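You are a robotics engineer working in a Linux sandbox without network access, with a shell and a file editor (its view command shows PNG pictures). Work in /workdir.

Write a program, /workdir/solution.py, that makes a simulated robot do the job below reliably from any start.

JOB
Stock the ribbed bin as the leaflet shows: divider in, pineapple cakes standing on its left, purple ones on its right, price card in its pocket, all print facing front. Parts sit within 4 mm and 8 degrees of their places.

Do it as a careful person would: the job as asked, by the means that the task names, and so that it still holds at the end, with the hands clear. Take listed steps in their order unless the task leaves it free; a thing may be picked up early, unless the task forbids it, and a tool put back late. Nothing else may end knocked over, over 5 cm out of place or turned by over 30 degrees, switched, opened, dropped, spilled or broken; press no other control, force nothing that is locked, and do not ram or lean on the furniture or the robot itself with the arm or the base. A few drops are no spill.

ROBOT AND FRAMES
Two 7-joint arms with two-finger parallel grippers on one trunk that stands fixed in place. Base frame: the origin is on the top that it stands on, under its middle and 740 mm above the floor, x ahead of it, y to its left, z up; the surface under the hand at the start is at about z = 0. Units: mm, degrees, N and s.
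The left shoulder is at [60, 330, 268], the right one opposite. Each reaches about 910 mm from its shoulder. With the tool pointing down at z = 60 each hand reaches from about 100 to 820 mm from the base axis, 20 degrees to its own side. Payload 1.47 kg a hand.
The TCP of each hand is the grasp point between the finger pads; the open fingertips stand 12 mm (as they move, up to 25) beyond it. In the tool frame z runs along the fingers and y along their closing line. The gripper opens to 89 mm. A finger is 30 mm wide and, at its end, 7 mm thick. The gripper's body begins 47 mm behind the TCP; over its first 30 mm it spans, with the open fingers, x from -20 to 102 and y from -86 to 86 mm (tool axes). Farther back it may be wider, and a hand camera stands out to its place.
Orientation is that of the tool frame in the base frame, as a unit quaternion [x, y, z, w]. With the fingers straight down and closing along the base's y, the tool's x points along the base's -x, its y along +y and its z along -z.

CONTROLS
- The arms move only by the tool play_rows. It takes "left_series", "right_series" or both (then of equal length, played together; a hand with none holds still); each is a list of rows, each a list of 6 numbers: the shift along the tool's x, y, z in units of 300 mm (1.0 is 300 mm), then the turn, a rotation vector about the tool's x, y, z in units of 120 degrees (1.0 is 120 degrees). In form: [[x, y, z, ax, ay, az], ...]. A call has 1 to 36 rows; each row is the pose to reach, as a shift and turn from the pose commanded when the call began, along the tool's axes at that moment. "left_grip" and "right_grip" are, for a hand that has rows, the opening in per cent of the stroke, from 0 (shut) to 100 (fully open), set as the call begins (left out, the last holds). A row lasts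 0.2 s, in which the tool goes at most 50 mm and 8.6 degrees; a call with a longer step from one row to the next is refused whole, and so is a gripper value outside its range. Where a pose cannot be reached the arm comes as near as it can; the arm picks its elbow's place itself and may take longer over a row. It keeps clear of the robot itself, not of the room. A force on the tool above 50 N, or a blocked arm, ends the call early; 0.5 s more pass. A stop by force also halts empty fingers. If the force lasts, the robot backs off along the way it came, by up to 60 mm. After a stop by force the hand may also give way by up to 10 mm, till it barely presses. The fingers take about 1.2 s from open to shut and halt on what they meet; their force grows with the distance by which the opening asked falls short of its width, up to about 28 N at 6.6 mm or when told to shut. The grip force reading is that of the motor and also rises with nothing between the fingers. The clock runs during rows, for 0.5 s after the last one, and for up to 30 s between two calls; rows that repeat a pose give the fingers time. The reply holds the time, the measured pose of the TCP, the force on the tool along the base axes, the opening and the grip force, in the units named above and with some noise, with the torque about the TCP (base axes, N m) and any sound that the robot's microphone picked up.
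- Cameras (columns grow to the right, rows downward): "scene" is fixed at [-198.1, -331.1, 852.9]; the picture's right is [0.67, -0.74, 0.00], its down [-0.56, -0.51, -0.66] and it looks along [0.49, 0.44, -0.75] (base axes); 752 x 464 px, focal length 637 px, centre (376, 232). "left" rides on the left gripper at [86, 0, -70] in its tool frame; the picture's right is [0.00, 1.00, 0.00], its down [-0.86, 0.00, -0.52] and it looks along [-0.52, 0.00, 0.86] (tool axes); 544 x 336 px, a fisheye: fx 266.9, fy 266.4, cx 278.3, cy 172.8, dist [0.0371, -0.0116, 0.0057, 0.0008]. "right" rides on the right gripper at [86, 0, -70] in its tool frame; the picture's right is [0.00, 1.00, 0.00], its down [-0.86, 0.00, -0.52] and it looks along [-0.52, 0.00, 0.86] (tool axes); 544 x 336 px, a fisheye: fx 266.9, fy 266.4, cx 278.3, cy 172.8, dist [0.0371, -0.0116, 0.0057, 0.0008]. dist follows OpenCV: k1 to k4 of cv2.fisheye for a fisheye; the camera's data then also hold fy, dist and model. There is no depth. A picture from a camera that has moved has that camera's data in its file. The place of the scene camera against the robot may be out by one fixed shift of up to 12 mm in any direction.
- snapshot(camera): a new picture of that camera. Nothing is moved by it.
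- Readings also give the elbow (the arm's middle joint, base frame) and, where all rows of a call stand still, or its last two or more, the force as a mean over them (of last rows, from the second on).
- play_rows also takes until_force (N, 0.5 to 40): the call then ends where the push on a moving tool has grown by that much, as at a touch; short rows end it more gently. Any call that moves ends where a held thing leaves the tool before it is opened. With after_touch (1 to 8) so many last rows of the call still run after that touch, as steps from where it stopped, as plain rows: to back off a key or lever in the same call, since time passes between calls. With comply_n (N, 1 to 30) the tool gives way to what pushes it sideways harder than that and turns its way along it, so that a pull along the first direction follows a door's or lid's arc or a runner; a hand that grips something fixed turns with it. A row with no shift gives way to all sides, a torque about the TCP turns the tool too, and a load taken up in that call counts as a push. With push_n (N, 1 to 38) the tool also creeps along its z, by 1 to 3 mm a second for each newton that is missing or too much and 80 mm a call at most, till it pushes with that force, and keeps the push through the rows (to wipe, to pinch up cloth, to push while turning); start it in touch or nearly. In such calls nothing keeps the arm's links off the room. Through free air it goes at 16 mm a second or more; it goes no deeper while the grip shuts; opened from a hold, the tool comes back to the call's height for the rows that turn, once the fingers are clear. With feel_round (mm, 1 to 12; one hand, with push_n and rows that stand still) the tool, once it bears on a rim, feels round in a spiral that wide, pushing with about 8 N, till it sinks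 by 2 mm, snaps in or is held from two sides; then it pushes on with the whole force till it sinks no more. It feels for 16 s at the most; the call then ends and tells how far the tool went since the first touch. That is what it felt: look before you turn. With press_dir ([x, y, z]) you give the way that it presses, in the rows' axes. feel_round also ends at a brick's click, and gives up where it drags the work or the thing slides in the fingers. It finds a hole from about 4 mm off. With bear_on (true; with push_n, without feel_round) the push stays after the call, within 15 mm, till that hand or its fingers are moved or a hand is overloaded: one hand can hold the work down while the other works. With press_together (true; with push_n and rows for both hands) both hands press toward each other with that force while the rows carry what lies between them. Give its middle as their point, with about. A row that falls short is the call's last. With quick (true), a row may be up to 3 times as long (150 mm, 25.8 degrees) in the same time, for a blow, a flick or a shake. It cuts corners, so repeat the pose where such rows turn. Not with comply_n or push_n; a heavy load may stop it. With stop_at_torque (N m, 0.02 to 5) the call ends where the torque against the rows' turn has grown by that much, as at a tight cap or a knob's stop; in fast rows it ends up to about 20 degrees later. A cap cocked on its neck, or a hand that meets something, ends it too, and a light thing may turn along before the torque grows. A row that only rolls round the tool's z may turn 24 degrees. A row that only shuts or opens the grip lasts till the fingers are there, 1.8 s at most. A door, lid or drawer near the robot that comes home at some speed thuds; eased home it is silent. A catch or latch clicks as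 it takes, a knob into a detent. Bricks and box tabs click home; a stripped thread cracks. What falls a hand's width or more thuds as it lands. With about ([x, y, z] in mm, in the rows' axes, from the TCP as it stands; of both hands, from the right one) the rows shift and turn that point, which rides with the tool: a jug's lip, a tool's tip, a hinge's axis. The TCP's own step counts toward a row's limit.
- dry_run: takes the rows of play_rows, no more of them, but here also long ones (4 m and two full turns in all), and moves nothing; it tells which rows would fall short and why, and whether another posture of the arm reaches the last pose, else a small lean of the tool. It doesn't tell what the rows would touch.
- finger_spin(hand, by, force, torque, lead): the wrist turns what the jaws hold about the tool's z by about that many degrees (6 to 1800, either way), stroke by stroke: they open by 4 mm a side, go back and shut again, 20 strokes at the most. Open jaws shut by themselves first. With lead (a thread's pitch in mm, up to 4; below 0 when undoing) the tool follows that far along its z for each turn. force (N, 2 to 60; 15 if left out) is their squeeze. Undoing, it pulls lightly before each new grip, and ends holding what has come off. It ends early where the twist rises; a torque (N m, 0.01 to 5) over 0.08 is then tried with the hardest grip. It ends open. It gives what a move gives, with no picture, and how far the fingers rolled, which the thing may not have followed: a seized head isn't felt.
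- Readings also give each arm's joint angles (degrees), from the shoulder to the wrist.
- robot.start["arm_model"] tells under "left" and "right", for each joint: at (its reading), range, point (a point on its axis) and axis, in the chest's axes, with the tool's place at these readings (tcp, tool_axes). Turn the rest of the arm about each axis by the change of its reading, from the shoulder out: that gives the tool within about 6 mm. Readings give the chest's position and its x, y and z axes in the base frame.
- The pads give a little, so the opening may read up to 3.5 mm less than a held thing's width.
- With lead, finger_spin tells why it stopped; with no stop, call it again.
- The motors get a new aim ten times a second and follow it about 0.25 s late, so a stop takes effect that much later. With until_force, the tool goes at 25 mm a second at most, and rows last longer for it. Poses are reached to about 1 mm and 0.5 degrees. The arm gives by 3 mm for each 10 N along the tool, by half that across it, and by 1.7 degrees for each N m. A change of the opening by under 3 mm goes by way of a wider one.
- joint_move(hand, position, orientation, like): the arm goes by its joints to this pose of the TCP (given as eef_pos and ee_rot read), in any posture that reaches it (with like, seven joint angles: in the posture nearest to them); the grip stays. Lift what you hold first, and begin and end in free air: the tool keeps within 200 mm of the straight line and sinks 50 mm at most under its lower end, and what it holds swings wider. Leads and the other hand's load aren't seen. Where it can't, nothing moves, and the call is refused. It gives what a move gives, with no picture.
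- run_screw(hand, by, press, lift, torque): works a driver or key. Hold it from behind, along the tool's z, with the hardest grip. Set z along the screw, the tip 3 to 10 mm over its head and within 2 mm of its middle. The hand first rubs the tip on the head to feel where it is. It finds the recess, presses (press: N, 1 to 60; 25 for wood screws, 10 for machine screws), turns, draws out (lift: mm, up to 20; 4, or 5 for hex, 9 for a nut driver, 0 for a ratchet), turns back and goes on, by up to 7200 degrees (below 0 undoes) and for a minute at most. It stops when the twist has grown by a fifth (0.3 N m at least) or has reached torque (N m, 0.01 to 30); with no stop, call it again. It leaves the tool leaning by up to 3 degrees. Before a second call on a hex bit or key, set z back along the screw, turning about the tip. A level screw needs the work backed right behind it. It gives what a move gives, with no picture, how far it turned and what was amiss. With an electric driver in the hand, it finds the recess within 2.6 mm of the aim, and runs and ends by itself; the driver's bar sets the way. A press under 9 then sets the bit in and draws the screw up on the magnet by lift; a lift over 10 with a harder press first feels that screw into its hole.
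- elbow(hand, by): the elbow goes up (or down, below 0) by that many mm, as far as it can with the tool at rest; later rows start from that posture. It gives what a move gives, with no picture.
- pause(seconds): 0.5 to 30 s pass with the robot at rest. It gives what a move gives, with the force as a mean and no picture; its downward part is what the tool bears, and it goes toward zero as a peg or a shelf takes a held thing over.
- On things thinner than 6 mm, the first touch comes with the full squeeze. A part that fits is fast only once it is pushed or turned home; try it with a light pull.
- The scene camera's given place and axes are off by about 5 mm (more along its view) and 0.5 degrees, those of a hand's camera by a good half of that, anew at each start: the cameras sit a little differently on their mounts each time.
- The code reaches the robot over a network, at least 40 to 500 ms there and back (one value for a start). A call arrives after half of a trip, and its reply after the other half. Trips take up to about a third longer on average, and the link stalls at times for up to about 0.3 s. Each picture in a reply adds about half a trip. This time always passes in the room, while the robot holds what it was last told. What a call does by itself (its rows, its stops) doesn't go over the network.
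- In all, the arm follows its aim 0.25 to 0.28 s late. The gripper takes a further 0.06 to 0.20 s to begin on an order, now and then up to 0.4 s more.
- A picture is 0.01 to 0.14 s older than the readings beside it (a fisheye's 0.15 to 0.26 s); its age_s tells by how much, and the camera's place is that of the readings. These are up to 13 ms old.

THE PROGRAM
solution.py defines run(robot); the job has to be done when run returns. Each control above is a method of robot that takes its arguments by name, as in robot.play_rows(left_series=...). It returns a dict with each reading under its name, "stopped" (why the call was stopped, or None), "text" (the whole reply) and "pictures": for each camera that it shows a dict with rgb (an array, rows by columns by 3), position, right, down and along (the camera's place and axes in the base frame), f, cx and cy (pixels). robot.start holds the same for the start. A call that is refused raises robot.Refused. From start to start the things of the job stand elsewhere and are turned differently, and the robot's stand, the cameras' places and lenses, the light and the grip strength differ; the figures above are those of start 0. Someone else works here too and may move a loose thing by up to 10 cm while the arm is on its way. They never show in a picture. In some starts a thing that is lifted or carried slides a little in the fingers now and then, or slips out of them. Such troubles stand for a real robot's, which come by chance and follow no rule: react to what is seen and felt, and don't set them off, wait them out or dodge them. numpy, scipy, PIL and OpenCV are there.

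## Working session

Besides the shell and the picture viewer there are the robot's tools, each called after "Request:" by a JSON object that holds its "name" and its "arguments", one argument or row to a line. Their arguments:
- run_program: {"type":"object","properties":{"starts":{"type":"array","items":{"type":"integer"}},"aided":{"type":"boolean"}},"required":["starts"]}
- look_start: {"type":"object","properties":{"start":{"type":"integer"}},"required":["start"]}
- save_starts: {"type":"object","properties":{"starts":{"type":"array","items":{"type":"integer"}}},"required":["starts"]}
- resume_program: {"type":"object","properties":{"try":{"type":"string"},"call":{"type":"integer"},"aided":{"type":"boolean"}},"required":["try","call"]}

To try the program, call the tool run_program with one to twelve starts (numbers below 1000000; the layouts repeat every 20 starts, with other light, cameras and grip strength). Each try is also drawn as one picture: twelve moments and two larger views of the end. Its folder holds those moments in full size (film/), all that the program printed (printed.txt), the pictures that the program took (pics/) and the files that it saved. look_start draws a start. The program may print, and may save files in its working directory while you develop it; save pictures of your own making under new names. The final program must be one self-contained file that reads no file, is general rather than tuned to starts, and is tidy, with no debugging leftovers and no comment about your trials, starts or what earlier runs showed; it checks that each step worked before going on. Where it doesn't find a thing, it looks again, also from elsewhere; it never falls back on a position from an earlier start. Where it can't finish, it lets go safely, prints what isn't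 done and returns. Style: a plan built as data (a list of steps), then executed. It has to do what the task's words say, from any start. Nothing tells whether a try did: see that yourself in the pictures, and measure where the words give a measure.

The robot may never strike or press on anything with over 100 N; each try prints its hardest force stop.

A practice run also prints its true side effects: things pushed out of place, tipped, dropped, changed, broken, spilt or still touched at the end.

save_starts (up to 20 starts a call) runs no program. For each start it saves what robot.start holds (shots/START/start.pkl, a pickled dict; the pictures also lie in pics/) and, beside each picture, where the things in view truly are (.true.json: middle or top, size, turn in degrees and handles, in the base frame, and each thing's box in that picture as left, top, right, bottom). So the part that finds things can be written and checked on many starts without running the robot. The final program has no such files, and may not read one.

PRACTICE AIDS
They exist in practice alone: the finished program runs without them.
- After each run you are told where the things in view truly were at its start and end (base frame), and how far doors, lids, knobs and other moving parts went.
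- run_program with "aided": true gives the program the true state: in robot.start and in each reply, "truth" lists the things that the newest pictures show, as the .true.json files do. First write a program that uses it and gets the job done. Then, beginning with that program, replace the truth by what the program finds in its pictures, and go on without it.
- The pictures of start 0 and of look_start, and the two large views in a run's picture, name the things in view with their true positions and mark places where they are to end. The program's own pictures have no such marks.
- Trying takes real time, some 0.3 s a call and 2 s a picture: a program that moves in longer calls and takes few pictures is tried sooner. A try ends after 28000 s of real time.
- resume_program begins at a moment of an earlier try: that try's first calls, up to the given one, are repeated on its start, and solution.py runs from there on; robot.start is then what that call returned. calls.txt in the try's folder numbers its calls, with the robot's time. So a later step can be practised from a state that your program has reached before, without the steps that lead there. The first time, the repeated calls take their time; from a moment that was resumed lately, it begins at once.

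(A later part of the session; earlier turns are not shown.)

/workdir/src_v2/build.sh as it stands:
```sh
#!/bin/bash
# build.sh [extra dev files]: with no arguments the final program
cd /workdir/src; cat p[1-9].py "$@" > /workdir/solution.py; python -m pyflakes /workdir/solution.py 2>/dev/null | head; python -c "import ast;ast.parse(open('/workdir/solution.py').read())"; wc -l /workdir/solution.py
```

```bash
cd /workdir/src; cat p6.py
```

```text
# ---------------------------------------------------------------- the job

class Trouble(Exception):
    """The job cannot go on."""


@dataclass(frozen=True, eq=False)
class Step:
    """One part to be put in the bin."""
    text: str
    name: str
    seat: np.ndarray


PLAN = [
    Step('divider in its guides', 'divider', Bin.guides),
    *[Step(f'{name} cake in slot {round(slot[0, 3] / PITCH) + 3} from the front', name, slot)
      for name, column in CAKES.items() for slot in Bin.slots if slot[1, 3] == column],
    Step('price card in its pocket', 'card', Bin.pocket),
]


@dataclass(frozen=True, eq=False)
class Hold:
    """One way to hold a part: the arm, and the pose of its tool in the part's frame."""
    arm: Arm
    grasp: np.ndarray

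    def cost(self, source, goal):
        poses = source @ self.grasp, goal @ self.grasp
        return (5 * tilt_of(self.grasp) + max(abs(self.arm.roll(pose)) for pose in poses)
                + sum(20 * self.arm.crowding(pose) + weight * np.linalg.norm(pose[:2, 3] - self.arm.shoulder)
                      for pose, weight in zip(poses, (0.4, 0.1))))


class Job:
    """The arms, what is known of the things on the table, and the moves that put a part in its place."""

    def __init__(self, robot):
        self.arms = [Arm(robot, 'right'), Arm(robot, 'left')]
        self.arm = None
        self.parts = []
        self.bin = Bin(self.parts)
        self.trays = [Tray('blue', self.parts), Tray('brown', self.parts)]
        self.holders = [self.bin] + self.trays
        self.holds = {name: [Hold(arm, tool(0, offset, kind.grip + lean / 5, yaw, lean)) for arm in self.arms
                             for yaw in (90, -90) for lean in kind.leans for offset in kind.offsets]
                      for name, kind in KINDS.items()}
        self.left = list(PLAN)
        self.barred = set()

    def use(self, arm):
        """Work with this arm from now on, the other one standing aside."""
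        for other in self.arms:
            if other is not arm and self.arm in (None, other):
                other.rise(HOVER)
                if not other.travel(other.rest):
                    raise Trouble(f'the {other.hand} arm cannot get out of the way')
        self.arm = arm

    def nearest_arm(self, spot):
        return min(self.arms, key=lambda arm: np.linalg.norm(spot[:2] - arm.shoulder))

    # ------------------------------------------------------------ looking

    def survey(self):
        """Find the bin, learn how the cameras sit, and find the trays and what is in them."""
        for arm in self.arms:
            self.use(arm)
            spot = np.array([330, 110 + 290 * arm.side])
            view = arm.look_from([tool(*spot, 290, 180, 25)], gap=88)
            if self.bin.pose is None:
                self.locate(self.bin)
            self.calibrate()
            for tray in self.trays:
                pose = tray.seek(view, spot, 150) if view and tray.pose is None else None
                if pose is not None:
                    tray.pose = pose
                    tray.orient([view])
                    self.study(tray)
        for holder in self.trays * 2:
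            if holder.pose is None or self.missing():
                self.study(holder, thorough=True)
        if self.missing():
            raise Trouble('not found: ' + ', '.join(self.missing()))

    def missing(self):
        """The names of the parts that are needed but not known to be anywhere."""
        names = [step.name for step in PLAN]
        return [name for name in KINDS for _ in range(names.count(name) - len(self.known(name)))]

    def known(self, name):
        return [part for part in self.parts if part.name == name and part.holder]

    def locate(self, holder, held=None):
        """Look for a bin or tray from high up: round its last place, then all over the table."""
        spots = [np.array([330, y]) for y in (80, -150, 300, -330, 480)]
        if holder.pose is not None:
            spots = [holder.pose[:2, 3] + shift for shift in ((0, 0), (60, 80), (60, -80))] + spots
        for spot in spots:
            if not held and self.arm.crowding(tool(*spot, 0, 180)) > 0:
                self.use(self.nearest_arm(spot))
            poses = [self.arm.over(spot, 280, turn, 25) for turn in (0, 60, -60)]
            view = self.arm.look_from(poses, gap=None if held else 88)
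            pose = view and holder.seek(view, spot, 170, self.in_hand(held))
            if pose is not None:
                holder.pose = levelled(pose)
                holder.orient([view])
                return
        raise Trouble(f'the {holder.name} is not to be seen')

    def calibrate(self):
        """Look at the empty bin from several sides to learn how this arm's camera sits, and where the pocket is."""
        arm, seen = self.arm, []
        for turn, lean, aside in 2 * [(0, 20, 0), (85, 10, 45), (-85, 5, -45), (40, 10, -45), (-40, 10, 45)]:
            spot = self.bin.pose[:3, 3]
            view = arm.look_from([arm.over(spot, 205, turn, lean, shift) for shift in (aside, 0, -aside)])
            pose = view and self.bin.seek(view, spot, 130)
            if pose is None:
                continue
            self.bin.pose = levelled(pose)
            seen = [entry for entry in seen if distance(entry[1], pose) < 15] + [(view, pose)]
            views, poses = zip(*seen)
            if len(seen) >= 3 and self.bin.calibrate(views, poses) > 0.55:
                if self.bin.orient(views) or arm is not self.arms[0]:
                    return
        raise Trouble('the bin cannot be made out')

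    def study(self, holder, thorough=False):
        """Look into a bin or tray from towards both its ends, and note what stands in it."""
        if holder.pose is None:
            self.locate(holder)
        self.use(self.arm if holder is self.bin else self.nearest_arm(holder.pose[:3, 3]))
        for _ in range(3):
            yaws = [-90, 90] if thorough else [-90]
            if holder is self.bin and not thorough:
                yaws = [min((-90, 90), key=lambda yaw: abs(self.arm.roll(holder.pose @ tool(0, 0, 200, yaw))))]
            views = []
            for yaw, end in itertools.product(yaws, (-1, 1)):
                poses = [holder.pose @ tool(end * x, holder.middle, 200, yaw) for x in (66, 44, 22, 0)]
                view = self.arm.look_from(poses, gap=88)
                views += [view] if view else []
            if views and all([holder.follow(view) for view in views]):
                holder.take_stock(views)
                return
            self.locate(holder)
        raise Trouble(f'the {holder.name} cannot be made out')

    def in_hand(self, held):
        """The solid that the hand carries, where it hangs."""
        if not held:
            return []
        part, hold = held
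        return [(part.kind.solid, self.arm.aim @ np.linalg.inv(hold.grasp))]

    def measure(self, part, view):
        """Bring the pose of the part and its holder up to date. False if the view doesn't bear them out."""
        if not part.holder.follow(view):
            return False
        if part.name in CAKES:
            offset = cake_offset(view, part.name, part.pose)
            if offset is None or colour_at(view, part.name, part.pose) < 0.6:
                return False
            if abs(offset) > 1.3:
                part.seat = part.seat @ frame(y=offset)
        return True

    # ------------------------------------------------------------ choosing

    def goal(self, part, seat):
        """The seat, turned round for the divider if that saves turning it."""
        turn = wrap(yaw_of(self.bin.pose @ seat) - yaw_of(part.pose))
        return seat @ HALF_TURN if part.name == 'divider' and abs(turn) > 90 else seat

    def best_hold(self, part, goal):
        return min(((hold.cost(part.pose, goal) + 1e5 * ((part, hold) in self.barred), hold)
                    for hold in self.holds[part.name]), key=lambda entry: entry[0])

    def choose(self, step):
        """The part for this step, such that the parts that are left suit the places that are left."""
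        there = self.bin.part_at(step.seat)
        if there and there.name == step.name:
            return there
        parts = [part for part in self.known(step.name) if not part.done]
        if not parts:
            raise Trouble(f'no {step.name} is to be found')
        steps = [other for other in self.left if other.name == step.name][:len(parts)]
        costs = [[self.best_hold(part, self.bin.pose @ self.goal(part, other.seat))[0] for part in parts]
                 for other in steps]
        return parts[linear_sum_assignment(costs)[1][0]]

    # ------------------------------------------------------------ handling

    def carry_out(self, step):
        for _ in range(8):
            part = self.choose(step)
            seat = self.goal(part, step.seat)
            off = between(seat, part.seat)
            if part.holder is self.bin and np.linalg.norm(off[:3]) < 2.6 and np.linalg.norm(off[3:]) < 6:
                part.done = True
                return
            self.transfer(part, self.best_hold(part, self.bin.pose @ seat)[1], self.bin, seat)
        raise Trouble(f'the {step.name} does not go in')

    def transfer(self, part, hold, holder, seat):
        """Take a part to a seat and look at the result. What is known afterwards tells how far that went."""
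        self.use(hold.arm)
        source = part.holder, part.seat
        if not self.pick(part, hold, holder.pose @ seat):
            return
        held = replace(hold, grasp=hold.grasp.copy())
        held.grasp[1, 3] = local(part.pose, self.arm.pose[:3, 3])[1]
        part.holder = None
        if not self.place(part, held, holder, seat) and self.holding(part):
            self.barred.add((part, hold))
            if not self.place(part, held, *source) and self.holding(part):
                raise Trouble(f'the {part.name} can be neither placed nor put back')
        if part.holder is None:
            print(f'The {part.name} slipped out of the fingers.')
            self.recount([source[0], holder])
        elif part.name not in CAKES or not self.measure(part, self.arm.look()):
            self.study(part.holder)
            self.recount([])

    def recount(self, holders):
        """Get back a part that has gone missing near the hand, or look for it, first in the given holders."""
        spot = self.arm.aim[:3, 3]
        self.arm.rise(HOVER)
        for name in self.missing():
            if name in CAKES:
                Rescue(self, name).run(spot)
        for holder in dict.fromkeys(holders + self.holders):
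            if self.missing():
                self.study(holder)
        if self.missing():
            raise Trouble('lost: ' + ', '.join(self.missing()))

    def holding(self, part):
        return part.kind.widths[0] < self.arm.gap < part.kind.widths[1] and self.arm.opening == 0

    def pick(self, part, hold, goal):
        """Close the fingers on a part. False if that didn't work, with the hand free again."""
        arm, holder, kind = self.arm, part.holder, part.kind
        if not arm.travel(at_height(part.pose @ hold.grasp, HOVER)):
            self.barred.add((part, hold))
            return False
        if not self.measure(part, arm.look(gap=kind.opening)):
            self.study(holder)
            self.recount([])
            return False
        grasp = part.pose @ hold.grasp
        if not (arm.can_reach([grasp]) and arm.can_reach([goal @ hold.grasp], any_posture=True)):
            self.barred.add((part, hold))
            return False
        grasp = at_height(grasp, self.lowest(holder, part.seat, grasp[2, 3]))
        arm.move([at_height(grasp, arm.aim[2, 3] - 10), raised(grasp, 40)], pace=25, ease=True)
        arm.move([grasp], pace=5, touch=6)
        if part.name in CAKES and 3 < arm.pose[2, 3] - grasp[2, 3] < 20:
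            # The backs of the fingers have caught on the packs beside it: ease those apart.
            arm.move([at_height(grasp, arm.pose[2, 3] + 4)], gap=46)
            arm.grip(32)
            arm.move([grasp], pace=4, touch=6)
        if arm.pose[2, 3] - grasp[2, 3] < 10:
            arm.grip(0)
            if self.holding(part):
                return True
            arm.grip(kind.opening)
        arm.rise(HOVER)
        self.study(holder)
        return False

    def lowest(self, holder, seat, height):
        """The height down to which the TCP may go: next to the bin's back wall the fingers have little room."""
        return max(height, 86) if holder is self.bin and seat[0, 3] > 80 else height

    def place(self, part, hold, holder, seat):
        """Carry the held part to a seat, lower it in and let go. False if it was lost or doesn't go in."""
        arm, home = self.arm, holder.pose @ seat @ hold.grasp
        height = CLEAR + part.kind.middle + hold.grasp[2, 3]
        if np.linalg.norm(between(arm.aim, home)) < 25:
            above = arm.aim[2, 3] + 4
            arm.move([at_height(arm.aim, above), at_height(home, above)], pace=4, ease=True)
            if self.lower(part, hold, holder, seat, [home]):
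                return True
        for _ in range(4):
            arm.rise(height)
            if not (self.holding(part) and arm.travel(at_height(holder.pose @ seat @ hold.grasp, height))):
                return False
            view = arm.look()
            if not self.holding(part):
                return False
            if not holder.follow(view, self.in_hand((part, hold))):
                self.locate(holder, (part, hold))
                continue
            way = [holder.pose @ frame(x, 0, z) @ seat @ hold.grasp for x, z in self.entry(part, holder)]
            arm.move([at_height(way[0], height - 8)], pace=10, ease=True)
            if self.holding(part) and self.lower(part, hold, holder, seat, way):
                return True
        arm.rise(height)
        return False

    def lower(self, part, hold, holder, seat, way):
        """Lower the held part along the way, and let go if it comes to stand at about the right height."""
        arm, home = self.arm, (holder.pose @ seat @ hold.grasp)[2, 3]
        bottom = self.lowest(holder, seat, home - 8)
        way = [pose for pose in way if bottom < pose[2, 3] < arm.aim[2, 3]] + [at_height(way[-1], bottom)]
        touched = not arm.move(way, pace=5, touch=5)
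        if not (self.holding(part) and (touched or part.name in CAKES) and arm.pose[2, 3] - home < part.kind.sag):
            return False
        arm.grip(part.kind.opening + 0.5 if part.name in CAKES else 12)
        part.holder, part.seat = holder, seat
        arm.rise(HOVER)
        return True

    def entry(self, part, holder):
        """The way in, as offsets along the holder and up. The divider is first brought against the back wall."""
        if part.name == 'divider' and holder is self.bin:
            return [(-4, 86), (2, 84), (0.8, 80)]
        return [(0, 20)]

    def withdraw(self):
        """Let go, if need be after setting the load down gently, and take both hands out of the way."""
        arm = self.arm
        if arm and arm.opening == 0 and arm.gap > 0.8:
            arm.move([at_height(arm.aim, 40)], pace=5, touch=4)
            arm.grip(arm.gap + 8)
        for arm in self.arms:
            arm.rise(HOVER)
            if arm is self.arm:
                arm.travel(arm.rest)
```

```bash
cd /workdir/src; cat p7.py p8.py; cat drop.py spy.py
```

```text
# ---------------------------------------------------------------- standing a fallen pack up again

MEETING = np.array([320.0, 0.0, 260.0])     # where the hands meet, well above everything on the table
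TABLE = box(3000, 3000, -100, 0, spacing=999)


def first(entry):
    return entry[0]


def grasps():
    """Ways to take a lying or leaning pack: (tool in the pack's frame, gap of the fingers, drawback)."""
    for turn, yaw, depth, skew, gap in itertools.product(range(0, 360, 15), (90, -90), (30, 41), (0, 15, -15, 30, -30, 45, -45), (38, 56)):
        grasp = frame(roll=turn) @ tool(0, 0, depth - 12, yaw) @ frame(roll=skew) @ frame(z=-12)
        yield grasp, gap, abs(skew) * 0.6 + (depth - 30) + (56 - gap) * 0.4
    for face, yaw, offset, lean, depth, skew in itertools.product((90, -90), (90, -90), (0, 13, -13, 26, -26),
                                                                  (0, 20, -20), (7, 11), (0, 12, -12, 24, -24)):
        grasp = (frame(y=offset, pitch=face) @ tool(0, 0, 0, yaw, lean) @ frame(roll=skew)
                 @ frame(z=37 * abs(np.sin(np.radians(skew))) - depth))
        yield grasp, 88, abs(skew) + abs(lean) * 0.4 + 2 * (depth - 7) + 12 - 0.2 * offset * grasp[1, 0]


def upright(grasp):
    """Whether a pack held like this can be stood in a rack."""
    return abs(grasp[0, 1]) > 0.9 and tilt_of(grasp) < (35 if grasp[2, 0] > 0 else 18)


def pointing(down, across):
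    """The axes of a frame that has its -z along one direction and its y along another."""
    z = -down / np.linalg.norm(down)
    x = np.cross(across, z) / np.linalg.norm(np.cross(across, z))
    pose = np.eye(4)
    pose[:3, :3] = np.stack([x, np.cross(z, x), z], 1)
    return pose


class Rescue:
    """Gets a pack that has slipped out of the fingers to stand in a slot again."""

    def __init__(self, job, name):
        self.job, self.part, self.tried = job, Part(name, None, frame()), []

    def run(self, spot):
        job, missing = self.job, len(self.job.missing())
        for _ in range(8):
            pose, holder = self.find(spot)
            spot = pose[:3, 3]
            if holder is None and self.get(pose):
                holder = self.stand_up()
            if holder:
                job.study(holder)
                if len(job.missing()) < missing:
                    return
            spot = job.arm.aim[:3, 3]
        raise Trouble(f'the fallen {self.part.name} cake cannot be stood up')

    def sighting(self, views, middle, reach):
        return Sighting(views, self.part.name, self.job.holders, self.surroundings(), lattice(middle, reach, 8))

    def find(self, spot):
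        """The pose of the pack, looked for round the spot first, and the holder if it stands in a slot of one."""
        job = self.job
        spots = [spot[:2]] + sorted((np.array([x, y]) for x in (230, 430) for y in range(-380, 600, 190)),
                                    key=lambda other: np.linalg.norm(other - spot[:2]))
        for _ in range(len(spots) + 3):
            spot = spots.pop(0)
            if job.arm.crowding(job.arm.over(spot, 0, 0, 0)) > 0 or np.linalg.norm(spot - job.arm.shoulder) > 560:
                job.use(job.nearest_arm(spot))
            views = self.look_round(spot)
            if len(views) > 1:
                sighting = self.sighting(views, (*spot, 55), (130, 130, 48))
                pose, score = sighting.find()
                if score > 600 and np.linalg.norm(pose[:2, 3] - spot) < 50:
                    return pose, self.slotted(sighting, pose, score)
                if score > 400 and np.linalg.norm(pose[:2, 3] - spot) >= 50:
                    spots.insert(0, pose[:2, 3])
            if not spots:
                break
        raise Trouble(f'the fallen {self.part.name} cake is not to be seen')

    def look_round(self, spot):
        arm, views = self.job.arm, []
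        for turn, lean, aside in ((-95, 0, 0), (0, 0, 0), (0, 25, 70), (95, 0, 0)):
            poses = [arm.over(spot, HOVER, turn, lean) @ frame(x=x, y=y) for x, y in ((-aside, 0), (0, 60), (0, -60))]
            view = arm.look_from([at_height(pose, HOVER) for pose in poses], gap=88)
            views += [view] if view else []
        for holder, view in itertools.product(self.job.holders, views):
            if np.linalg.norm(holder.pose[:2, 3] - spot) < 170:
                holder.follow(view)
        return views

    def slotted(self, sighting, pose, score):
        """The holder in one of whose slots the pack stands upright, or None."""
        for holder in self.job.holders:
            seats = [holder.pose @ seat @ frame(y=y) for seat in holder.free_seats() for y in range(-10, 11, 2)]
            seats = [seat for seat in seats if distance(seat, pose) < 12]
            if seats and sighting.score(np.array(seats)).max() > 0.85 * score:
                return holder
        return None

    def surroundings(self):
        """Everything that the hand should keep off. The leaflet leans back behind the trays, with a wall behind it."""
        x, y = np.mean([tray.pose[:2, 3] for tray in self.job.trays], 0)
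        leaflet = Prism([(145, 0), (290, 265), (340, 0)], 450, spacing=15)
        room = [(TABLE, frame()), (box(100, 3000, 0, 900, spacing=999), frame(x + 400))]
        return room + [(leaflet, frame(x, y))] + [solid for holder in self.job.holders for solid in holder.solids]

    def get(self, pose):
        """Pick the pack up, or else slide it to where there is more room. True if it hangs in the hand."""
        choices = self.choices(pose)
        if len(self.tried) % 3 < 2 and any(self.take(*choice) for room, *choice in choices if room > 0):
            return self.job.arm.gap > 15 and self.job.arm.opening == 0
        if any(self.slide(*choice) for choice in self.slides(pose)):
            self.tried = []
            return False
        if any(self.take(*choice) for room, *choice in choices if room > -4):
            return self.job.arm.gap > 15 and self.job.arm.opening == 0
        raise Trouble(f'the fallen {self.part.name} cake is out of reach')

    def strain(self, arm, poses):
        """How awkward some poses are for an arm."""
        return max(30 * arm.crowding(pose) + max(abs(arm.roll(pose)) - 110, 0) + tilt_of(pose) ** 2 / 80
                   + np.linalg.norm(pose[:2, 3] - arm.shoulder) / 20 for pose in poses)

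    def choices(self, pose):
        """Ways to take the pack where it lies, best first: (room for the hand, arm, way in, gap)."""
        things, options, ranked = near(self.surroundings(), pose[:3, 3], 250), [], []
        for (grasp, gap, drawback), arm in itertools.product(grasps(), self.job.arms):
            way = [pose @ grasp @ frame(z=-back) for back in (45, 0)]
            if tilt_of(way[1]) < 55:
                repeats = sum(np.linalg.norm(between(way[1], other)) < 15 for other in self.tried)
                options.append((drawback + self.strain(arm, way) + 40 * repeats, arm, way, gap))
        for cost, arm, way, gap in sorted(options, key=first):
            if cost > 250 or len(ranked) > 5 and cost > ranked[5][0]:
                break
            room = min(clearance(placed(way[0], hand(gap)) + placed(way[1], hand(gap)), things),
                       clearance(placed(way[1], hand(gap)), placed(pose, PACK_BODY)) + 2)
            ranked = sorted(ranked + [(cost + 5 * max(4 - room, 0) ** 2, room, arm, way, gap)], key=first)
        return [choice for _, *choice in ranked[:6]]

    def approach(self, arm, way, gap):
        """Bring a hand over the start of a way. False if the arm cannot follow that way."""
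        self.job.use(arm)
        above = at_height(way[0], max(HOVER, way[0][2, 3]) + 15)
        if not (arm.can_reach([above, *way], any_posture=True) and arm.travel(above) and arm.can_reach(way)):
            return False
        arm.grip(gap)
        return True

    def take(self, arm, way, gap):
        """Try to lift the pack. False if the arm cannot get there."""
        if not self.approach(arm, way, gap):
            return False
        self.tried.append(way[1])
        if arm.move(way[:1], pace=5, touch=5):
            arm.move(way[1:], pace=2, touch=4)
        if distance(arm.pose, way[1]) < 9:
            arm.grip(0)
            arm.move([raised(arm.aim, 15)] * 5, pace=5)
            if arm.gap > 15 and np.linalg.norm(arm.force) < 3:
                arm.rise(HOVER + 35)
                return True
            arm.move([raised(arm.aim, -15)], pace=2, touch=4)
            arm.grip(gap)
        arm.move([arm.aim @ frame(z=-30)], pace=15)
        arm.rise(HOVER + 15)
        return True

    def fitting(self, ways, gap, things):
        """Those ways that an arm can follow with room to spare, the easiest first: (arm, way)."""
        options = [(self.strain(arm, way), arm, way) for arm in self.job.arms for way in ways]
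        for strain, arm, way in sorted(options, key=first):
            if strain < 100 and all(clearance(placed(step, hand(gap)), things) > 0.5 for step in way):
                yield arm, way

    def slides(self, pose):
        """Ways to slide the pack to where the fingers fit round its edges, or else into the open: (arm, way)."""
        things, heights = near(self.surroundings(), pose[:3, 3], 450), carry(pose, Sighting.points)[:, 2]
        space = Space([thing for thing in things if thing[0] is not TABLE], pose[:3, 3], (260, 260, 45))
        middle, room = frame(*pose[:2, 3], 0, heading(pose[:, 1])), min(space.room(pose).min(), 0)
        presses = [tool(0, 0, heights.max() - 7, yaw) @ frame(pitch=pitch, roll=roll) @ frame(z=-25)
                   for yaw in range(0, 360, 90) for pitch, roll in ((0, 0), (25, 0), (-25, 0), (0, 25), (0, -25))]
        takes = [tool(0, 0, max(heights.min(), 0) + 22, yaw) for yaw in (0, 180)]
        moves = sorted(itertools.product(range(0, 211, 15), (0, 45, -45, 90, -90)), key=lambda move: move[0] + 2 * abs(move[1]))
        opening = []
        for length, turn in moves:
            paths = np.array([[middle @ frame(*frame(yaw=angle)[:2, 0] * length * share, 0, turn * share)
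                               for share in np.linspace(0, 1, 9)] for angle in range(0, 360 if length else 1, 4)])
            rooms = space.room(paths @ np.linalg.inv(middle) @ pose).min(2)
            for index in [index for index in np.argsort(-rooms.clip(max=15).sum(1)) if rooms[index].min() > room - 6][::3]:
                ways = [paths[index] @ press for press in presses]
                if any(self.fitting([[paths[index, -1] @ take] for take in takes], 88, things)):
                    yield from self.fitting(ways, 16, things)
                elif rooms[index, -1] > rooms[index, 0] + 8:
                    opening += ways
        yield from self.fitting(opening, 16, things)

    def slide(self, arm, way):
        """Press the fingertips on the pack and draw it along. False if the arm cannot get there."""
        if not self.approach(arm, way, 16):
            return False
        arm.move([raised(way[0], 20)], pace=15, ease=True)
        arm.move([raised(way[0], -20)], pace=2, touch=2)
        arm.move([at_height(step, arm.aim[2, 3]) for step in way], pace=6, press=3)
        arm.rise(HOVER)
        return True

    def stand_up(self):
        """Pass the pack from hand to hand until one has it from above, and stand it in a rack. Returns that tray."""
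        job, grasp = self.job, self.inspect()
        for _ in range(4):
            if grasp is None or upright(grasp):
                break
            grasp = self.hand_over(grasp)
        if grasp is not None and upright(grasp):
            hold, things = Hold(job.arm, grasp), self.surroundings()

            def cost(place):
                pose = place[0].pose @ place[1]
                return hold.cost(pose, pose) + 50 * max(1 - clearance(placed(pose @ grasp, hand(34)), things), 0)

            for tray, seat in sorted(((tray, seat) for tray in job.trays for seat in tray.free_seats()), key=cost)[:3]:
                if job.holding(self.part) and job.place(self.part, hold, tray, seat):
                    return tray
        if job.arm.gap > 15:
            raise Trouble(f'the fallen {self.part.name} cake cannot be turned upright')
        return None

    def partner(self):
        return next(arm for arm in self.job.arms if arm is not self.job.arm)

    def inspect(self):
        """Show the held pack to both cameras. Returns the pose of the tool in the pack's frame, or None if it's lost."""
        arm, other = self.job.arm, self.partner()
        if not arm.travel(frame(*MEETING, roll=-70 * arm.side) @ tool(0, 0, 0, 180) @ frame(z=-20)):
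            return None
        views = [other.look_from([frame(*MEETING, roll=-tilt * other.side) @ tool(0, 0, 130, 180)], gap=88)
                 for tilt in (30, 75)]
        views = [view for view in views if view] + [arm.look()]
        other.travel(other.rest)
        if arm.gap < 15:
            return None
        pose, _ = self.sighting(views, MEETING, (40, 40, 40)).find()
        grasp = np.linalg.inv(pose) @ arm.pose
        if arm.gap < 35:
            # The fingers lie flat on its faces.
            turn = np.degrees(np.arctan2(grasp[1, 2], -grasp[2, 2]))
            grasp = frame(0, *grasp[1:3, 3], roll=turn) @ tool(0, 0, 0, -90 * np.sign(grasp[0, 1]))
        return grasp

    def hand_over(self, given):
        """The other hand takes the pack by its faces, as nearly from its top as there is room for. Returns that grasp."""
        giver, taker = self.job.arm, self.partner()
        in_the_way = placed(given, hand(round(giver.gap))) + placed(given, hand(min(round(giver.gap) + 14, 88)))
        options = []
        for turn, yaw, offset in itertools.product(range(-180, 180, 15), (90, -90), (0, 10, -10, 18, -18)):
            grasp = frame(roll=turn) @ tool(0, offset, 30, yaw)
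            if -0.87 < grasp[:3, 2] @ given[:3, 2] < 0.3:
                room = clearance(placed(grasp, hand(52)) + placed(grasp, hand(30)), in_the_way)
                if room > 3:
                    cost = abs(turn) + abs(offset) if upright(grasp) else 300 + abs(abs(turn) - 130) + abs(offset)
                    options.append((cost - 3 * min(room, 10), grasp))
        for (_, grasp), yaw in itertools.product(sorted(options, key=first)[:6], (0, 25, -25)):
            ways = given[:3, 2], grasp[:3, 2]
            pose = frame(*MEETING, yaw) @ np.linalg.inv(pointing(ways[0] + ways[1], giver.side * (ways[1] - ways[0])))
            ready = pose @ grasp @ frame(z=-100)
            if (giver.can_reach([pose @ given], any_posture=True) and giver.travel(pose @ given) and taker.travel(ready)
                    and taker.can_reach([pose @ grasp]) and giver.can_reach([pose @ given @ frame(z=-70)])):
                taker.grip(52)
                taker.move([pose @ grasp], pace=5, touch=6)
                if giver.gap > 15 and distance(taker.pose, pose @ grasp) < 8:
                    taker.grip(0)
                    if 20 < taker.gap < 38:
                        giver.grip(min(giver.gap + 14, 88))
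                        giver.move([pose @ given @ frame(z=-70)], pace=12)
                        self.job.use(taker)
                        return grasp if taker.gap > 15 else None
                    taker.grip(52)
                taker.move([ready], pace=12)
            taker.travel(taker.rest)
            if giver.gap < 15:
                break
        return None


def run(robot):
    job = Job(robot)
    try:
        job.survey()
        while job.left:
            job.carry_out(job.left[0])
            print('Done:', job.left.pop(0).text)
    except (Trouble, robot.Refused) as trouble:
        print(f'Stopped: {trouble}. Not done:', '; '.join(step.text for step in job.left))
    job.withdraw()


# ================================================================ development only: let packs fall on purpose
_place, _dropped = Job.place, set()
def _dropping(job, part, hold, holder, seat):
    arm, key = job.arm, len(job.left)
    rng = np.random.default_rng([key, int(abs(arm.robot.start['right_wrist_force'][0]) * 100), int(job.bin.pose[0, 3] * 10)])
    if part.name in CAKES and holder is job.bin and key not in _dropped and rng.random() < DROP_RATE:
        _dropped.add(key)
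        height = CLEAR + part.kind.middle + hold.grasp[2, 3]; arm.rise(height)
        a, b = arm.aim, at_height(holder.pose @ seat @ hold.grasp, height)
        f = float(np.clip(rng.uniform(-.35, 1.2), 0, 1))
        ya = arm.bearing(a) - arm.roll(a) - 180; yb = arm.bearing(b) - arm.roll(b) - 180
        p = frame(*(a[:3, 3] * (1 - f) + b[:3, 3] * f), f * (yb - ya)) @ frame(*-a[:3, 3]) @ a
        p = p @ twist([0, rng.choice([-1, 1]) * rng.uniform(4, 14), 0, rng.normal() * 5, rng.normal() * 3, rng.normal() * 3])
        if arm.travel(p):
            arm.move([arm.aim] * 4, gap=50); arm.grip(0); print('    DROP at f=%.2f' % f, _p(p)); return False
    return _place(job, part, hold, holder, seat)
Job.place = _dropping
DROP_RATE = 0.5


# ================================================================ development only
import pickle as _pickle, sys as _sys, traceback as _tb, time as _time
_run = run
class _Spy:
    def __init__(s, robot): s._r, s.log, s.start, s.Refused = robot, [('start', '', {}, robot.start)], robot.start, robot.Refused
    def __getattr__(s, name):
        def call(**kw):
            f, tag = _sys._getframe(1), []
            while f.f_code.co_name not in ('run', '<module>'): tag.insert(0, f.f_code.co_name); f = f.f_back
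            tag = '.'.join(t for t in tag if t not in ('carry_out', 'transfer', '<listcomp>', 'survey'))
            try: r = getattr(s._r, name)(**kw)
            except s.Refused as e:
                s.log.append((name, tag, kw, {'refused': str(e)})); print('   #%d %s REFUSED %s' % (len(s.log) - 1, tag, str(e)[:90])); raise
            s.log.append((name, tag, kw, r)); n = len(s.log) - 1
            if name == 'dry_run':
                if 'fall short' in r['text']: print('   #%d %s %s' % (n, tag, r['text'][:190]))
            elif name != 'snapshot':
                h = kw.get('hand') or ('left' if 'left_series' in kw else 'right'); st = r['stopped'] or ''
                if st and 'changed' not in st or 'out of reach' in r['text']: print('   #%d %s t=%.0f at %s STOP %s %s' % (n, tag, r['time'], r[h + '_eef_pos'], st[:70], [l[:120] for l in r['text'].split('\n') if 'out of reach' in l]))
            return r
        return call
def _trace(cls, name, text):
    f = getattr(cls, name)
    def g(*a, **k):
        r = f(*a, **k); t = text(r, *a)
        if t: print('   ', t)
        return r
    setattr(cls, name, g)
def _p(pose): return np.round([*pose[:3, 3], yaw_of(pose)], 1).tolist()
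_trace(Holder, 'take_stock', lambda r, h, v: 'stock %s %s: ' % (h.name, _p(h.pose)) + ' '.join('%s%s(%.0f,%.1f|%.1f)' % (p.name[:2], "'" * int(abs(yaw_of(p.seat)) > 135), *p.seat[:2, 3], p.certainty) for p in h.parts))
_trace(Bin, 'calibrate', lambda r, h, v, p: 'cal %d %.2f %s %s' % (len(v), r, _p(h.pose), np.round(v[0].lens.mount, 1).tolist()))
_trace(Holder, 'follow', lambda r, h, *a: not r and 'LOST SIGHT of ' + h.name)
_trace(Job, 'pick', lambda r, j, p, h, g: 'pick %s %s %s %.0f %.0f -> %s gap %.1f t=%.0f' % (p.name, p.holder and _p(p.pose), h.arm.hand, yaw_of(h.grasp), tilt_of(h.grasp), r, h.arm.gap, h.arm.reply['time']))
_trace(Job, 'measure', lambda r, j, p, v: (not r or abs(abs(p.seat[1, 3]) - (54 if p.holder is j.bin else 35)) > .1 and p.name in CAKES) and 'measure %s %s %s' % (p.name, r, _p(p.seat)))
def run(robot):
    spy = _Spy(robot)
    try: _run(spy)
    except Exception: _tb.print_exc(file=_sys.stdout)
    finally:
        _pickle.dump(spy.log, open('log.pkl', 'wb')); print('calls', len(spy.log)); print('=' * 1500)
def _q(P): return '%s n%s top%s' % (P[:3, 3].round().astype(int).tolist(), P[:3, 0].round(2).tolist(), P[:3, 2].round(2).tolist())
def _g(G): return 'None' if G is None else 'at%s z%s y%s x%s' % (G[:3, 3].round().astype(int).tolist(), *[G[:3, i].round(2).tolist() for i in (2, 1, 0)])
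_trace(Sighting, 'find', lambda r, s, *a: 'sight %d views %s score %.0f' % (len(s.views), _q(r[0]), r[1]))
_trace(Rescue, 'slotted', lambda r, *a: r and 'slotted in ' + r.name)
_trace(Rescue, 'inspect', lambda r, s: 'inspect ' + _g(r))
_trace(Rescue, 'hand_over', lambda r, s, g: 'handed %s gap %.1f' % (_g(r), s.job.arm.gap))
_trace(Rescue, 'stand_up', lambda r, s: 'stood in %s t=%.0f' % (r and r.name, s.job.arm.reply['time']))
def _state(rescue, views, args):
    job = rescue.job
    return dict(name=rescue.part.name, args=args, holders={h.name: h.pose for h in job.holders},
                parts=[(p.name, p.holder.name, p.seat, p.done) for p in job.parts if p.holder],
                views=[(v.picture, v.lens.table, np.array(v.lens.mount)) for v in views],
                arm=job.arm.hand, reply={k: v for k, v in job.arm.reply.items() if k != 'pictures'})
_cases, _sighting = [], Rescue.sighting
def _keep(rescue, views, *args):
    c = _state(rescue, views, args); log = rescue.job.arm.robot.log
    c['truth'] = next((e[3]['truth'] for e in log[::-1] if e[3].get('truth')), None); c['call'] = len(log) - 1
    _cases.append(c); _pickle.dump(_cases, open('cases.pkl', 'wb')); return _sighting(rescue, views, *args)
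Rescue.sighting = _keep
_trace(Rescue, 'take', lambda r, s, arm, way, gap: r and 'take %s %s tilt %.0f gap %d -> gap %.1f t=%.0f' % (arm.hand, _p(way[1]), tilt_of(way[1]), gap, arm.gap, arm.reply['time']))
_trace(Rescue, 'slide', lambda r, s, arm, way: r and 'slide %s %s -> %s tilt %.0f' % (arm.hand, _p(way[0]), _p(way[-1]), tilt_of(way[0])))
_trace(Rescue, 'choices', lambda r, s, P: 'choices rooms %s' % [round(float(c[0]), 1) for c in r] + (' ' + _g(np.linalg.inv(P) @ r[0][2][1]) if r else ''))
```

```bash
cd /workdir/src; ./build.sh spy.py; cat t31.py; cat pr.sh; cat ev.py
```

```text
1594 /workdir/solution.py
exec(open('/workdir/src/lib3.py').read())
src=open('/workdir/src/p4.py').read()
for a in sys.argv[2:]:
    x,y=a.split('=>'); assert x in src,x; src=src.replace(x,y)
exec(src)
E=[]
for c in pickle.load(open('/workdir/src/set.pkl','rb')):
    job,res,V=restore(c); s=res.sighting(V,*c['args'][:2]); P,sc=s.find(); t=c['t']
    tl=np.degrees(np.arccos(-P[2,0])); d=P[:3,3]-t['centre']; dt=min(tl,180-tl)-min(t['tilt'],180-t['tilt']); held=t['centre'][2]>200
    E.append([*d,dt,held,min(t['tilt'],180-t['tilt'])>60])
    if sys.argv[1]=='v' and not held: print(c['id'],t['centre'],t['tilt'],d.round(),'dtilt %.0f'%dt,'score %.0f'%sc,(h:=res.slotted(s,P,sc)) and h.name)
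E=np.array(E)
for n,m in (('held',E[:,4]>0),('lying',(E[:,4]==0)&(E[:,5]==0)),('edge-on',(E[:,4]==0)&(E[:,5]>0))):
    print(sys.argv[2:] and '',n,m.sum(),'mean z,tilt',E[m,2:4].mean(0).round(1),'rms',np.sqrt((E[m,:4]**2).mean(0)).round(1),'max',abs(E[m,:4]).max(0).round())
#!/bin/bash
# pr.sh NNN [starts]: the unusual lines of the runs
n=$1; shift; cd /workdir/runs
for d in $( [ $# = 0 ] && ls -d ${n}_* || for s in "$@"; do echo ${n}_start$s; done); do echo "== $d: $(grep -c '^Done' $d/printed.txt) done"
grep -v '^====\|^Done\|^ *cal \|-> True gap\|measure [a-z]* True\|^calls' $d/printed.txt | awk '/^ *stock/{if(++n<=3)next}1' | sed 's/pineapple/pine/g; s/Not done:.*//; s/; another posture of the arm reaches the last pose/ +ap/; s/ (1 is at the shoulder)//; s/ hand would fall short//; s/^ */ /' | cut -c1-${W:-150}; done
exec(open('/workdir/src/lib2.py').read())
for d in sorted(glob.glob(f'/workdir/runs/{sys.argv[1]}*')):
    V=views(d.split('/')[-1]); v=[v for v in V if v.truth and any('ribbed' in t['name'] for t in v.truth)][-1]; B=tbin(v); out=[]
    for st in PLAN:
        c=[t for t in v.truth if st.name in t['name']]
        if not c: out.append('none'); continue
        o=min((local(B@st.seat,t['centre']) for t in c),key=np.linalg.norm); out.append('%.0f,%.0f'%tuple(o[:2])+('!' if np.linalg.norm(o)>3 else ''))
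    print(d.split('/')[-1],' '.join(out))
```

Request:
{"name": "run_program", "arguments": {
  "starts": [510,511,512,513,514,515,516,517,518,519],
  "aided": true
}}

```text
start 510: the program ran to its end; ended at 581 s after 320 calls; force stops 0; side effects: none; picture: runs/023_start510/film.png
truly, at the start (base frame, mm): ribbed cake bin middle [262.0, 82.0, 53.0], turned -82.0 degrees; bin divider middle [273.0, 459.0, 52.0], turned -88.0 degrees; sleeved price card middle [285.0, -245.0, 37.0], turned -180.0 degrees; purple yam cake pack middle [189.0, 355.0, 45.0], turned -88.0 degrees; pineapple cake pack middle [233.0, 357.0, 45.0], turned -88.0 degrees; pineapple cake pack middle [277.0, 358.0, 45.0], turned 92.0 degrees; purple yam cake pack middle [321.0, 360.0, 45.0], turned -88.0 degrees; pineapple cake pack middle [365.0, 362.0, 45.0], turned -88.0 degrees; purple yam cake pack middle [197.0, -145.0, 45.0], turned 90.0 degrees; pineapple cake pack middle [241.0, -145.0, 45.0], turned -90.0 degrees; purple yam cake pack middle [285.0, -145.0, 45.0], turned -90.0 degrees; pineapple cake pack middle [329.0, -145.0, 45.0], turned -90.0 degrees; purple yam cake pack middle [373.0, -145.0, 45.0], turned -90.0 degrees; cake display leaflet middle [530.0, 79.0, 133.0], turned -91.0 degrees; blue cake tray middle [285.0, -180.0, 23.0], turned -90.0 degrees; brown cake tray middle [276.0, 393.0, 23.0], turned -88.0 degrees
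truly, at the end (base frame, mm): ribbed cake bin middle [264.0, 83.0, 53.0], turned -82.0 degrees; bin divider middle [267.0, 84.0, 48.0], turned -82.0 degrees; sleeved price card middle [133.0, 66.0, 65.0], turned -82.0 degrees; purple yam cake pack middle [281.0, 31.0, 41.0], turned -82.0 degrees; pineapple cake pack middle [266.0, 138.0, 41.0], turned -82.0 degrees; pineapple cake pack middle [222.0, 133.0, 41.0], turned -82.0 degrees; purple yam cake pack middle [324.0, 36.0, 41.0], turned -82.0 degrees; pineapple cake pack middle [177.0, 127.0, 41.0], turned -82.0 degrees; purple yam cake pack middle [367.0, 44.0, 41.0], turned -82.0 degrees; pineapple cake pack middle [353.0, 150.0, 41.0], turned -82.0 degrees; purple yam cake pack middle [237.0, 25.0, 41.0], turned -82.0 degrees; pineapple cake pack middle [309.0, 145.0, 41.0], turned -82.0 degrees; purple yam cake pack middle [191.0, 19.0, 41.0], turned -82.0 degrees; brown cake tray middle [275.0, 393.0, 23.0], turned -88.0 degrees; blue cake tray middle [285.0, -179.0, 23.0], turned -90.0 degrees
travel REFUSED it found no way there; nothing moved
   #242 g.pick.move t=436 at [189.0, 355.7, 85.3] STOP  ["left hand out of reach, approached as far as the arm can: row 9 (row 9: the arm would meet the robot's body; short by 5."]
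    pick purple [189.2, 355.2, 45.0, 2.2] left 90 30 -> True gap 30.0 t=442
    measure purple True [0.0, -52.2, 41.0, 0.0]
Done: purple cake in slot 3 from the front
    pick purple [284.5, -145.4, 45.0, -0.0] right -90 0 -> True gap 29.8 t=480
Done: purple cake in slot 2 from the front
    pick purple [372.2, -145.4, 45.0, 0.0] right -90 0 -> True gap 29.8 t=512
Done: purple cake in slot 1 from the front
    pick card [284.8, -243.8, 37.0, -90.1] right -90 0 -> True gap 1.6 t=546
    stock bin [271.4, 84.3, 0.0, 7.6]: pu(88,-54.0|1.5) pi(88,54.0|1.6) pu(-44,-54.0|1.9) pi(44,55.5|2.1) pu(-88,-54.0|1.7) ca(-139,0.0|1.7) pi(-88,54.0|2.4) pu(44,-54.0|1.6) pi(-44,54.0|2.3) pi(0,52.5|2.3) pu(0,-52.2|4.2) di(-4,0.0|0.0)
Done: price card in its pocket
calls 321
============================================================================================================================================================================================================================================================================================================================================================================================================================================================================================================================================================================================================================================================================================================================================================================================================================================================================================================================================================================================================================================================================================================================================================================================================================================================================================================================================================================================================================================================================================================================================================

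start 511: the program ran to its end; ended at 449 s after 288 calls; force stops 0; side effects: none; picture: runs/023_start511/film.png
truly, at the start (base frame, mm): ribbed cake bin middle [230.0, 38.0, 53.0], turned -76.0 degrees; bin divider middle [285.0, 376.0, 52.0], turned -90.0 degrees; sleeved price card middle [285.0, -295.0, 37.0], turned -180.0 degrees; purple yam cake pack middle [197.0, 275.0, 45.0], turned -90.0 degrees; pineapple cake pack middle [241.0, 275.0, 45.0], turned -90.0 degrees; pineapple cake pack middle [285.0, 275.0, 45.0], turned 90.0 degrees; purple yam cake pack middle [329.0, 275.0, 45.0], turned -90.0 degrees; pineapple cake pack middle [373.0, 275.0, 45.0], turned -90.0 degrees; purple yam cake pack middle [197.0, -195.0, 45.0], turned 90.0 degrees; pineapple cake pack middle [241.0, -195.0, 45.0], turned -90.0 degrees; purple yam cake pack middle [285.0, -195.0, 45.0], turned -90.0 degrees; pineapple cake pack middle [329.0, -195.0, 45.0], turned -90.0 degrees; purple yam cake pack middle [373.0, -195.0, 45.0], turned -90.0 degrees; cake display leaflet middle [526.0, 40.0, 133.0], turned -90.0 degrees; blue cake tray middle [285.0, -230.0, 23.0], turned -90.0 degrees; brown cake tray middle [285.0, 310.0, 23.0], turned -90.0 degrees
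truly, at the end (base frame, mm): ribbed cake bin middle [231.0, 38.0, 53.0], turned -77.0 degrees; bin divider middle [236.0, 40.0, 48.0], turned -77.0 degrees; sleeved price card middle [103.0, 8.0, 65.0], turned -77.0 degrees; purple yam cake pack middle [337.0, 9.0, 41.0], turned -77.0 degrees; pineapple cake pack middle [314.0, 113.0, 41.0], turned -77.0 degrees; pineapple cake pack middle [270.0, 103.0, 41.0], turned -77.0 degrees; purple yam cake pack middle [253.0, -12.0, 41.0], turned -77.0 degrees; pineapple cake pack middle [227.0, 92.0, 41.0], turned -77.0 degrees; purple yam cake pack middle [296.0, -2.0, 41.0], turned -77.0 degrees; pineapple cake pack middle [185.0, 84.0, 41.0], turned -77.0 degrees; purple yam cake pack middle [210.0, -22.0, 41.0], turned -77.0 degrees; pineapple cake pack middle [140.0, 73.0, 41.0], turned -77.0 degrees; purple yam cake pack middle [166.0, -32.0, 41.0], turned -77.0 degrees; blue cake tray middle [285.0, -229.0, 23.0], turned -90.0 degrees; brown cake tray middle [285.0, 310.0, 23.0], turned -90.0 degrees
le [196.4, 274.6, 45.0, -0.1] left -90 30 -> True gap 30.0 t=258
    measure purple True [88.0, -55.8, 41.0, 0.0]
Done: purple cake in slot 5 from the front
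    pick purple [195.9, -195.6, 45.0, 179.8] right 90 0 -> True gap 29.8 t=291
Done: purple cake in slot 4 from the front
    pick purple [328.7, 275.2, 45.0, -0.2] left 90 0 -> True gap 29.9 t=324
Done: purple cake in slot 3 from the front
    pick purple [284.0, -195.5, 45.0, -0.2] right -90 0 -> True gap 30.0 t=355
Done: purple cake in slot 2 from the front
    pick purple [371.9, -195.4, 45.0, -0.2] right -90 0 -> True gap 30.1 t=382
Done: purple cake in slot 1 from the front
    pick card [284.0, -294.5, 37.0, -90.3] right -90 0 -> True gap 1.6 t=410
    stock bin [238.7, 40.1, 0.0, 13.2]: pu(44,-54.0|1.1) pi(-44,55.5|2.1) pu(-44,-54.0|1.6) pi(-88,55.5|2.2) pu(-88,-54.0|1.9) ca(-139,0.0|1.6) pi(0,54.0|3.1) pu(0,-54.0|2.1) pi(44,54.0|2.0) pi(88,54.0|1.1) pu(88,-55.8|1.3) di(-4,0.0|0.0)
Done: price card in its pocket
calls 289
============================================================================================================================================================================================================================================================================================================================================================================================================================================================================================================================================================================================================================================================================================================================================================================================================================================================================================================================================================================================================================================================================================================================================================================================================================================================================================================================================================================================================================================================================================================================================================

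start 512: the program ran to its end; ended at 424 s after 282 calls; force stops 0; side effects: none; picture: runs/023_start512/film.png
truly, at the start (base frame, mm): ribbed cake bin middle [314.0, 105.0, 53.0], turned -87.0 degrees; bin divider middle [335.0, 426.0, 52.0], turned -90.0 degrees; sleeved price card middle [335.0, -245.0, 37.0], turned -180.0 degrees; purple yam cake pack middle [247.0, 325.0, 45.0], turned -90.0 degrees; pineapple cake pack middle [291.0, 325.0, 45.0], turned -90.0 degrees; pineapple cake pack middle [335.0, 325.0, 45.0], turned 90.0 degrees; purple yam cake pack middle [379.0, 325.0, 45.0], turned -90.0 degrees; pineapple cake pack middle [423.0, 325.0, 45.0], turned -90.0 degrees; purple yam cake pack middle [247.0, -145.0, 45.0], turned 90.0 degrees; pineapple cake pack middle [291.0, -145.0, 45.0], turned -90.0 degrees; purple yam cake pack middle [335.0, -145.0, 45.0], turned -90.0 degrees; pineapple cake pack middle [379.0, -145.0, 45.0], turned -90.0 degrees; purple yam cake pack middle [423.0, -145.0, 45.0], turned -90.0 degrees; brown cake tray middle [335.0, 360.0, 23.0], turned -90.0 degrees; cake display leaflet middle [576.0, 90.0, 133.0], turned -90.0 degrees; blue cake tray middle [335.0, -180.0, 23.0], turned -90.0 degrees
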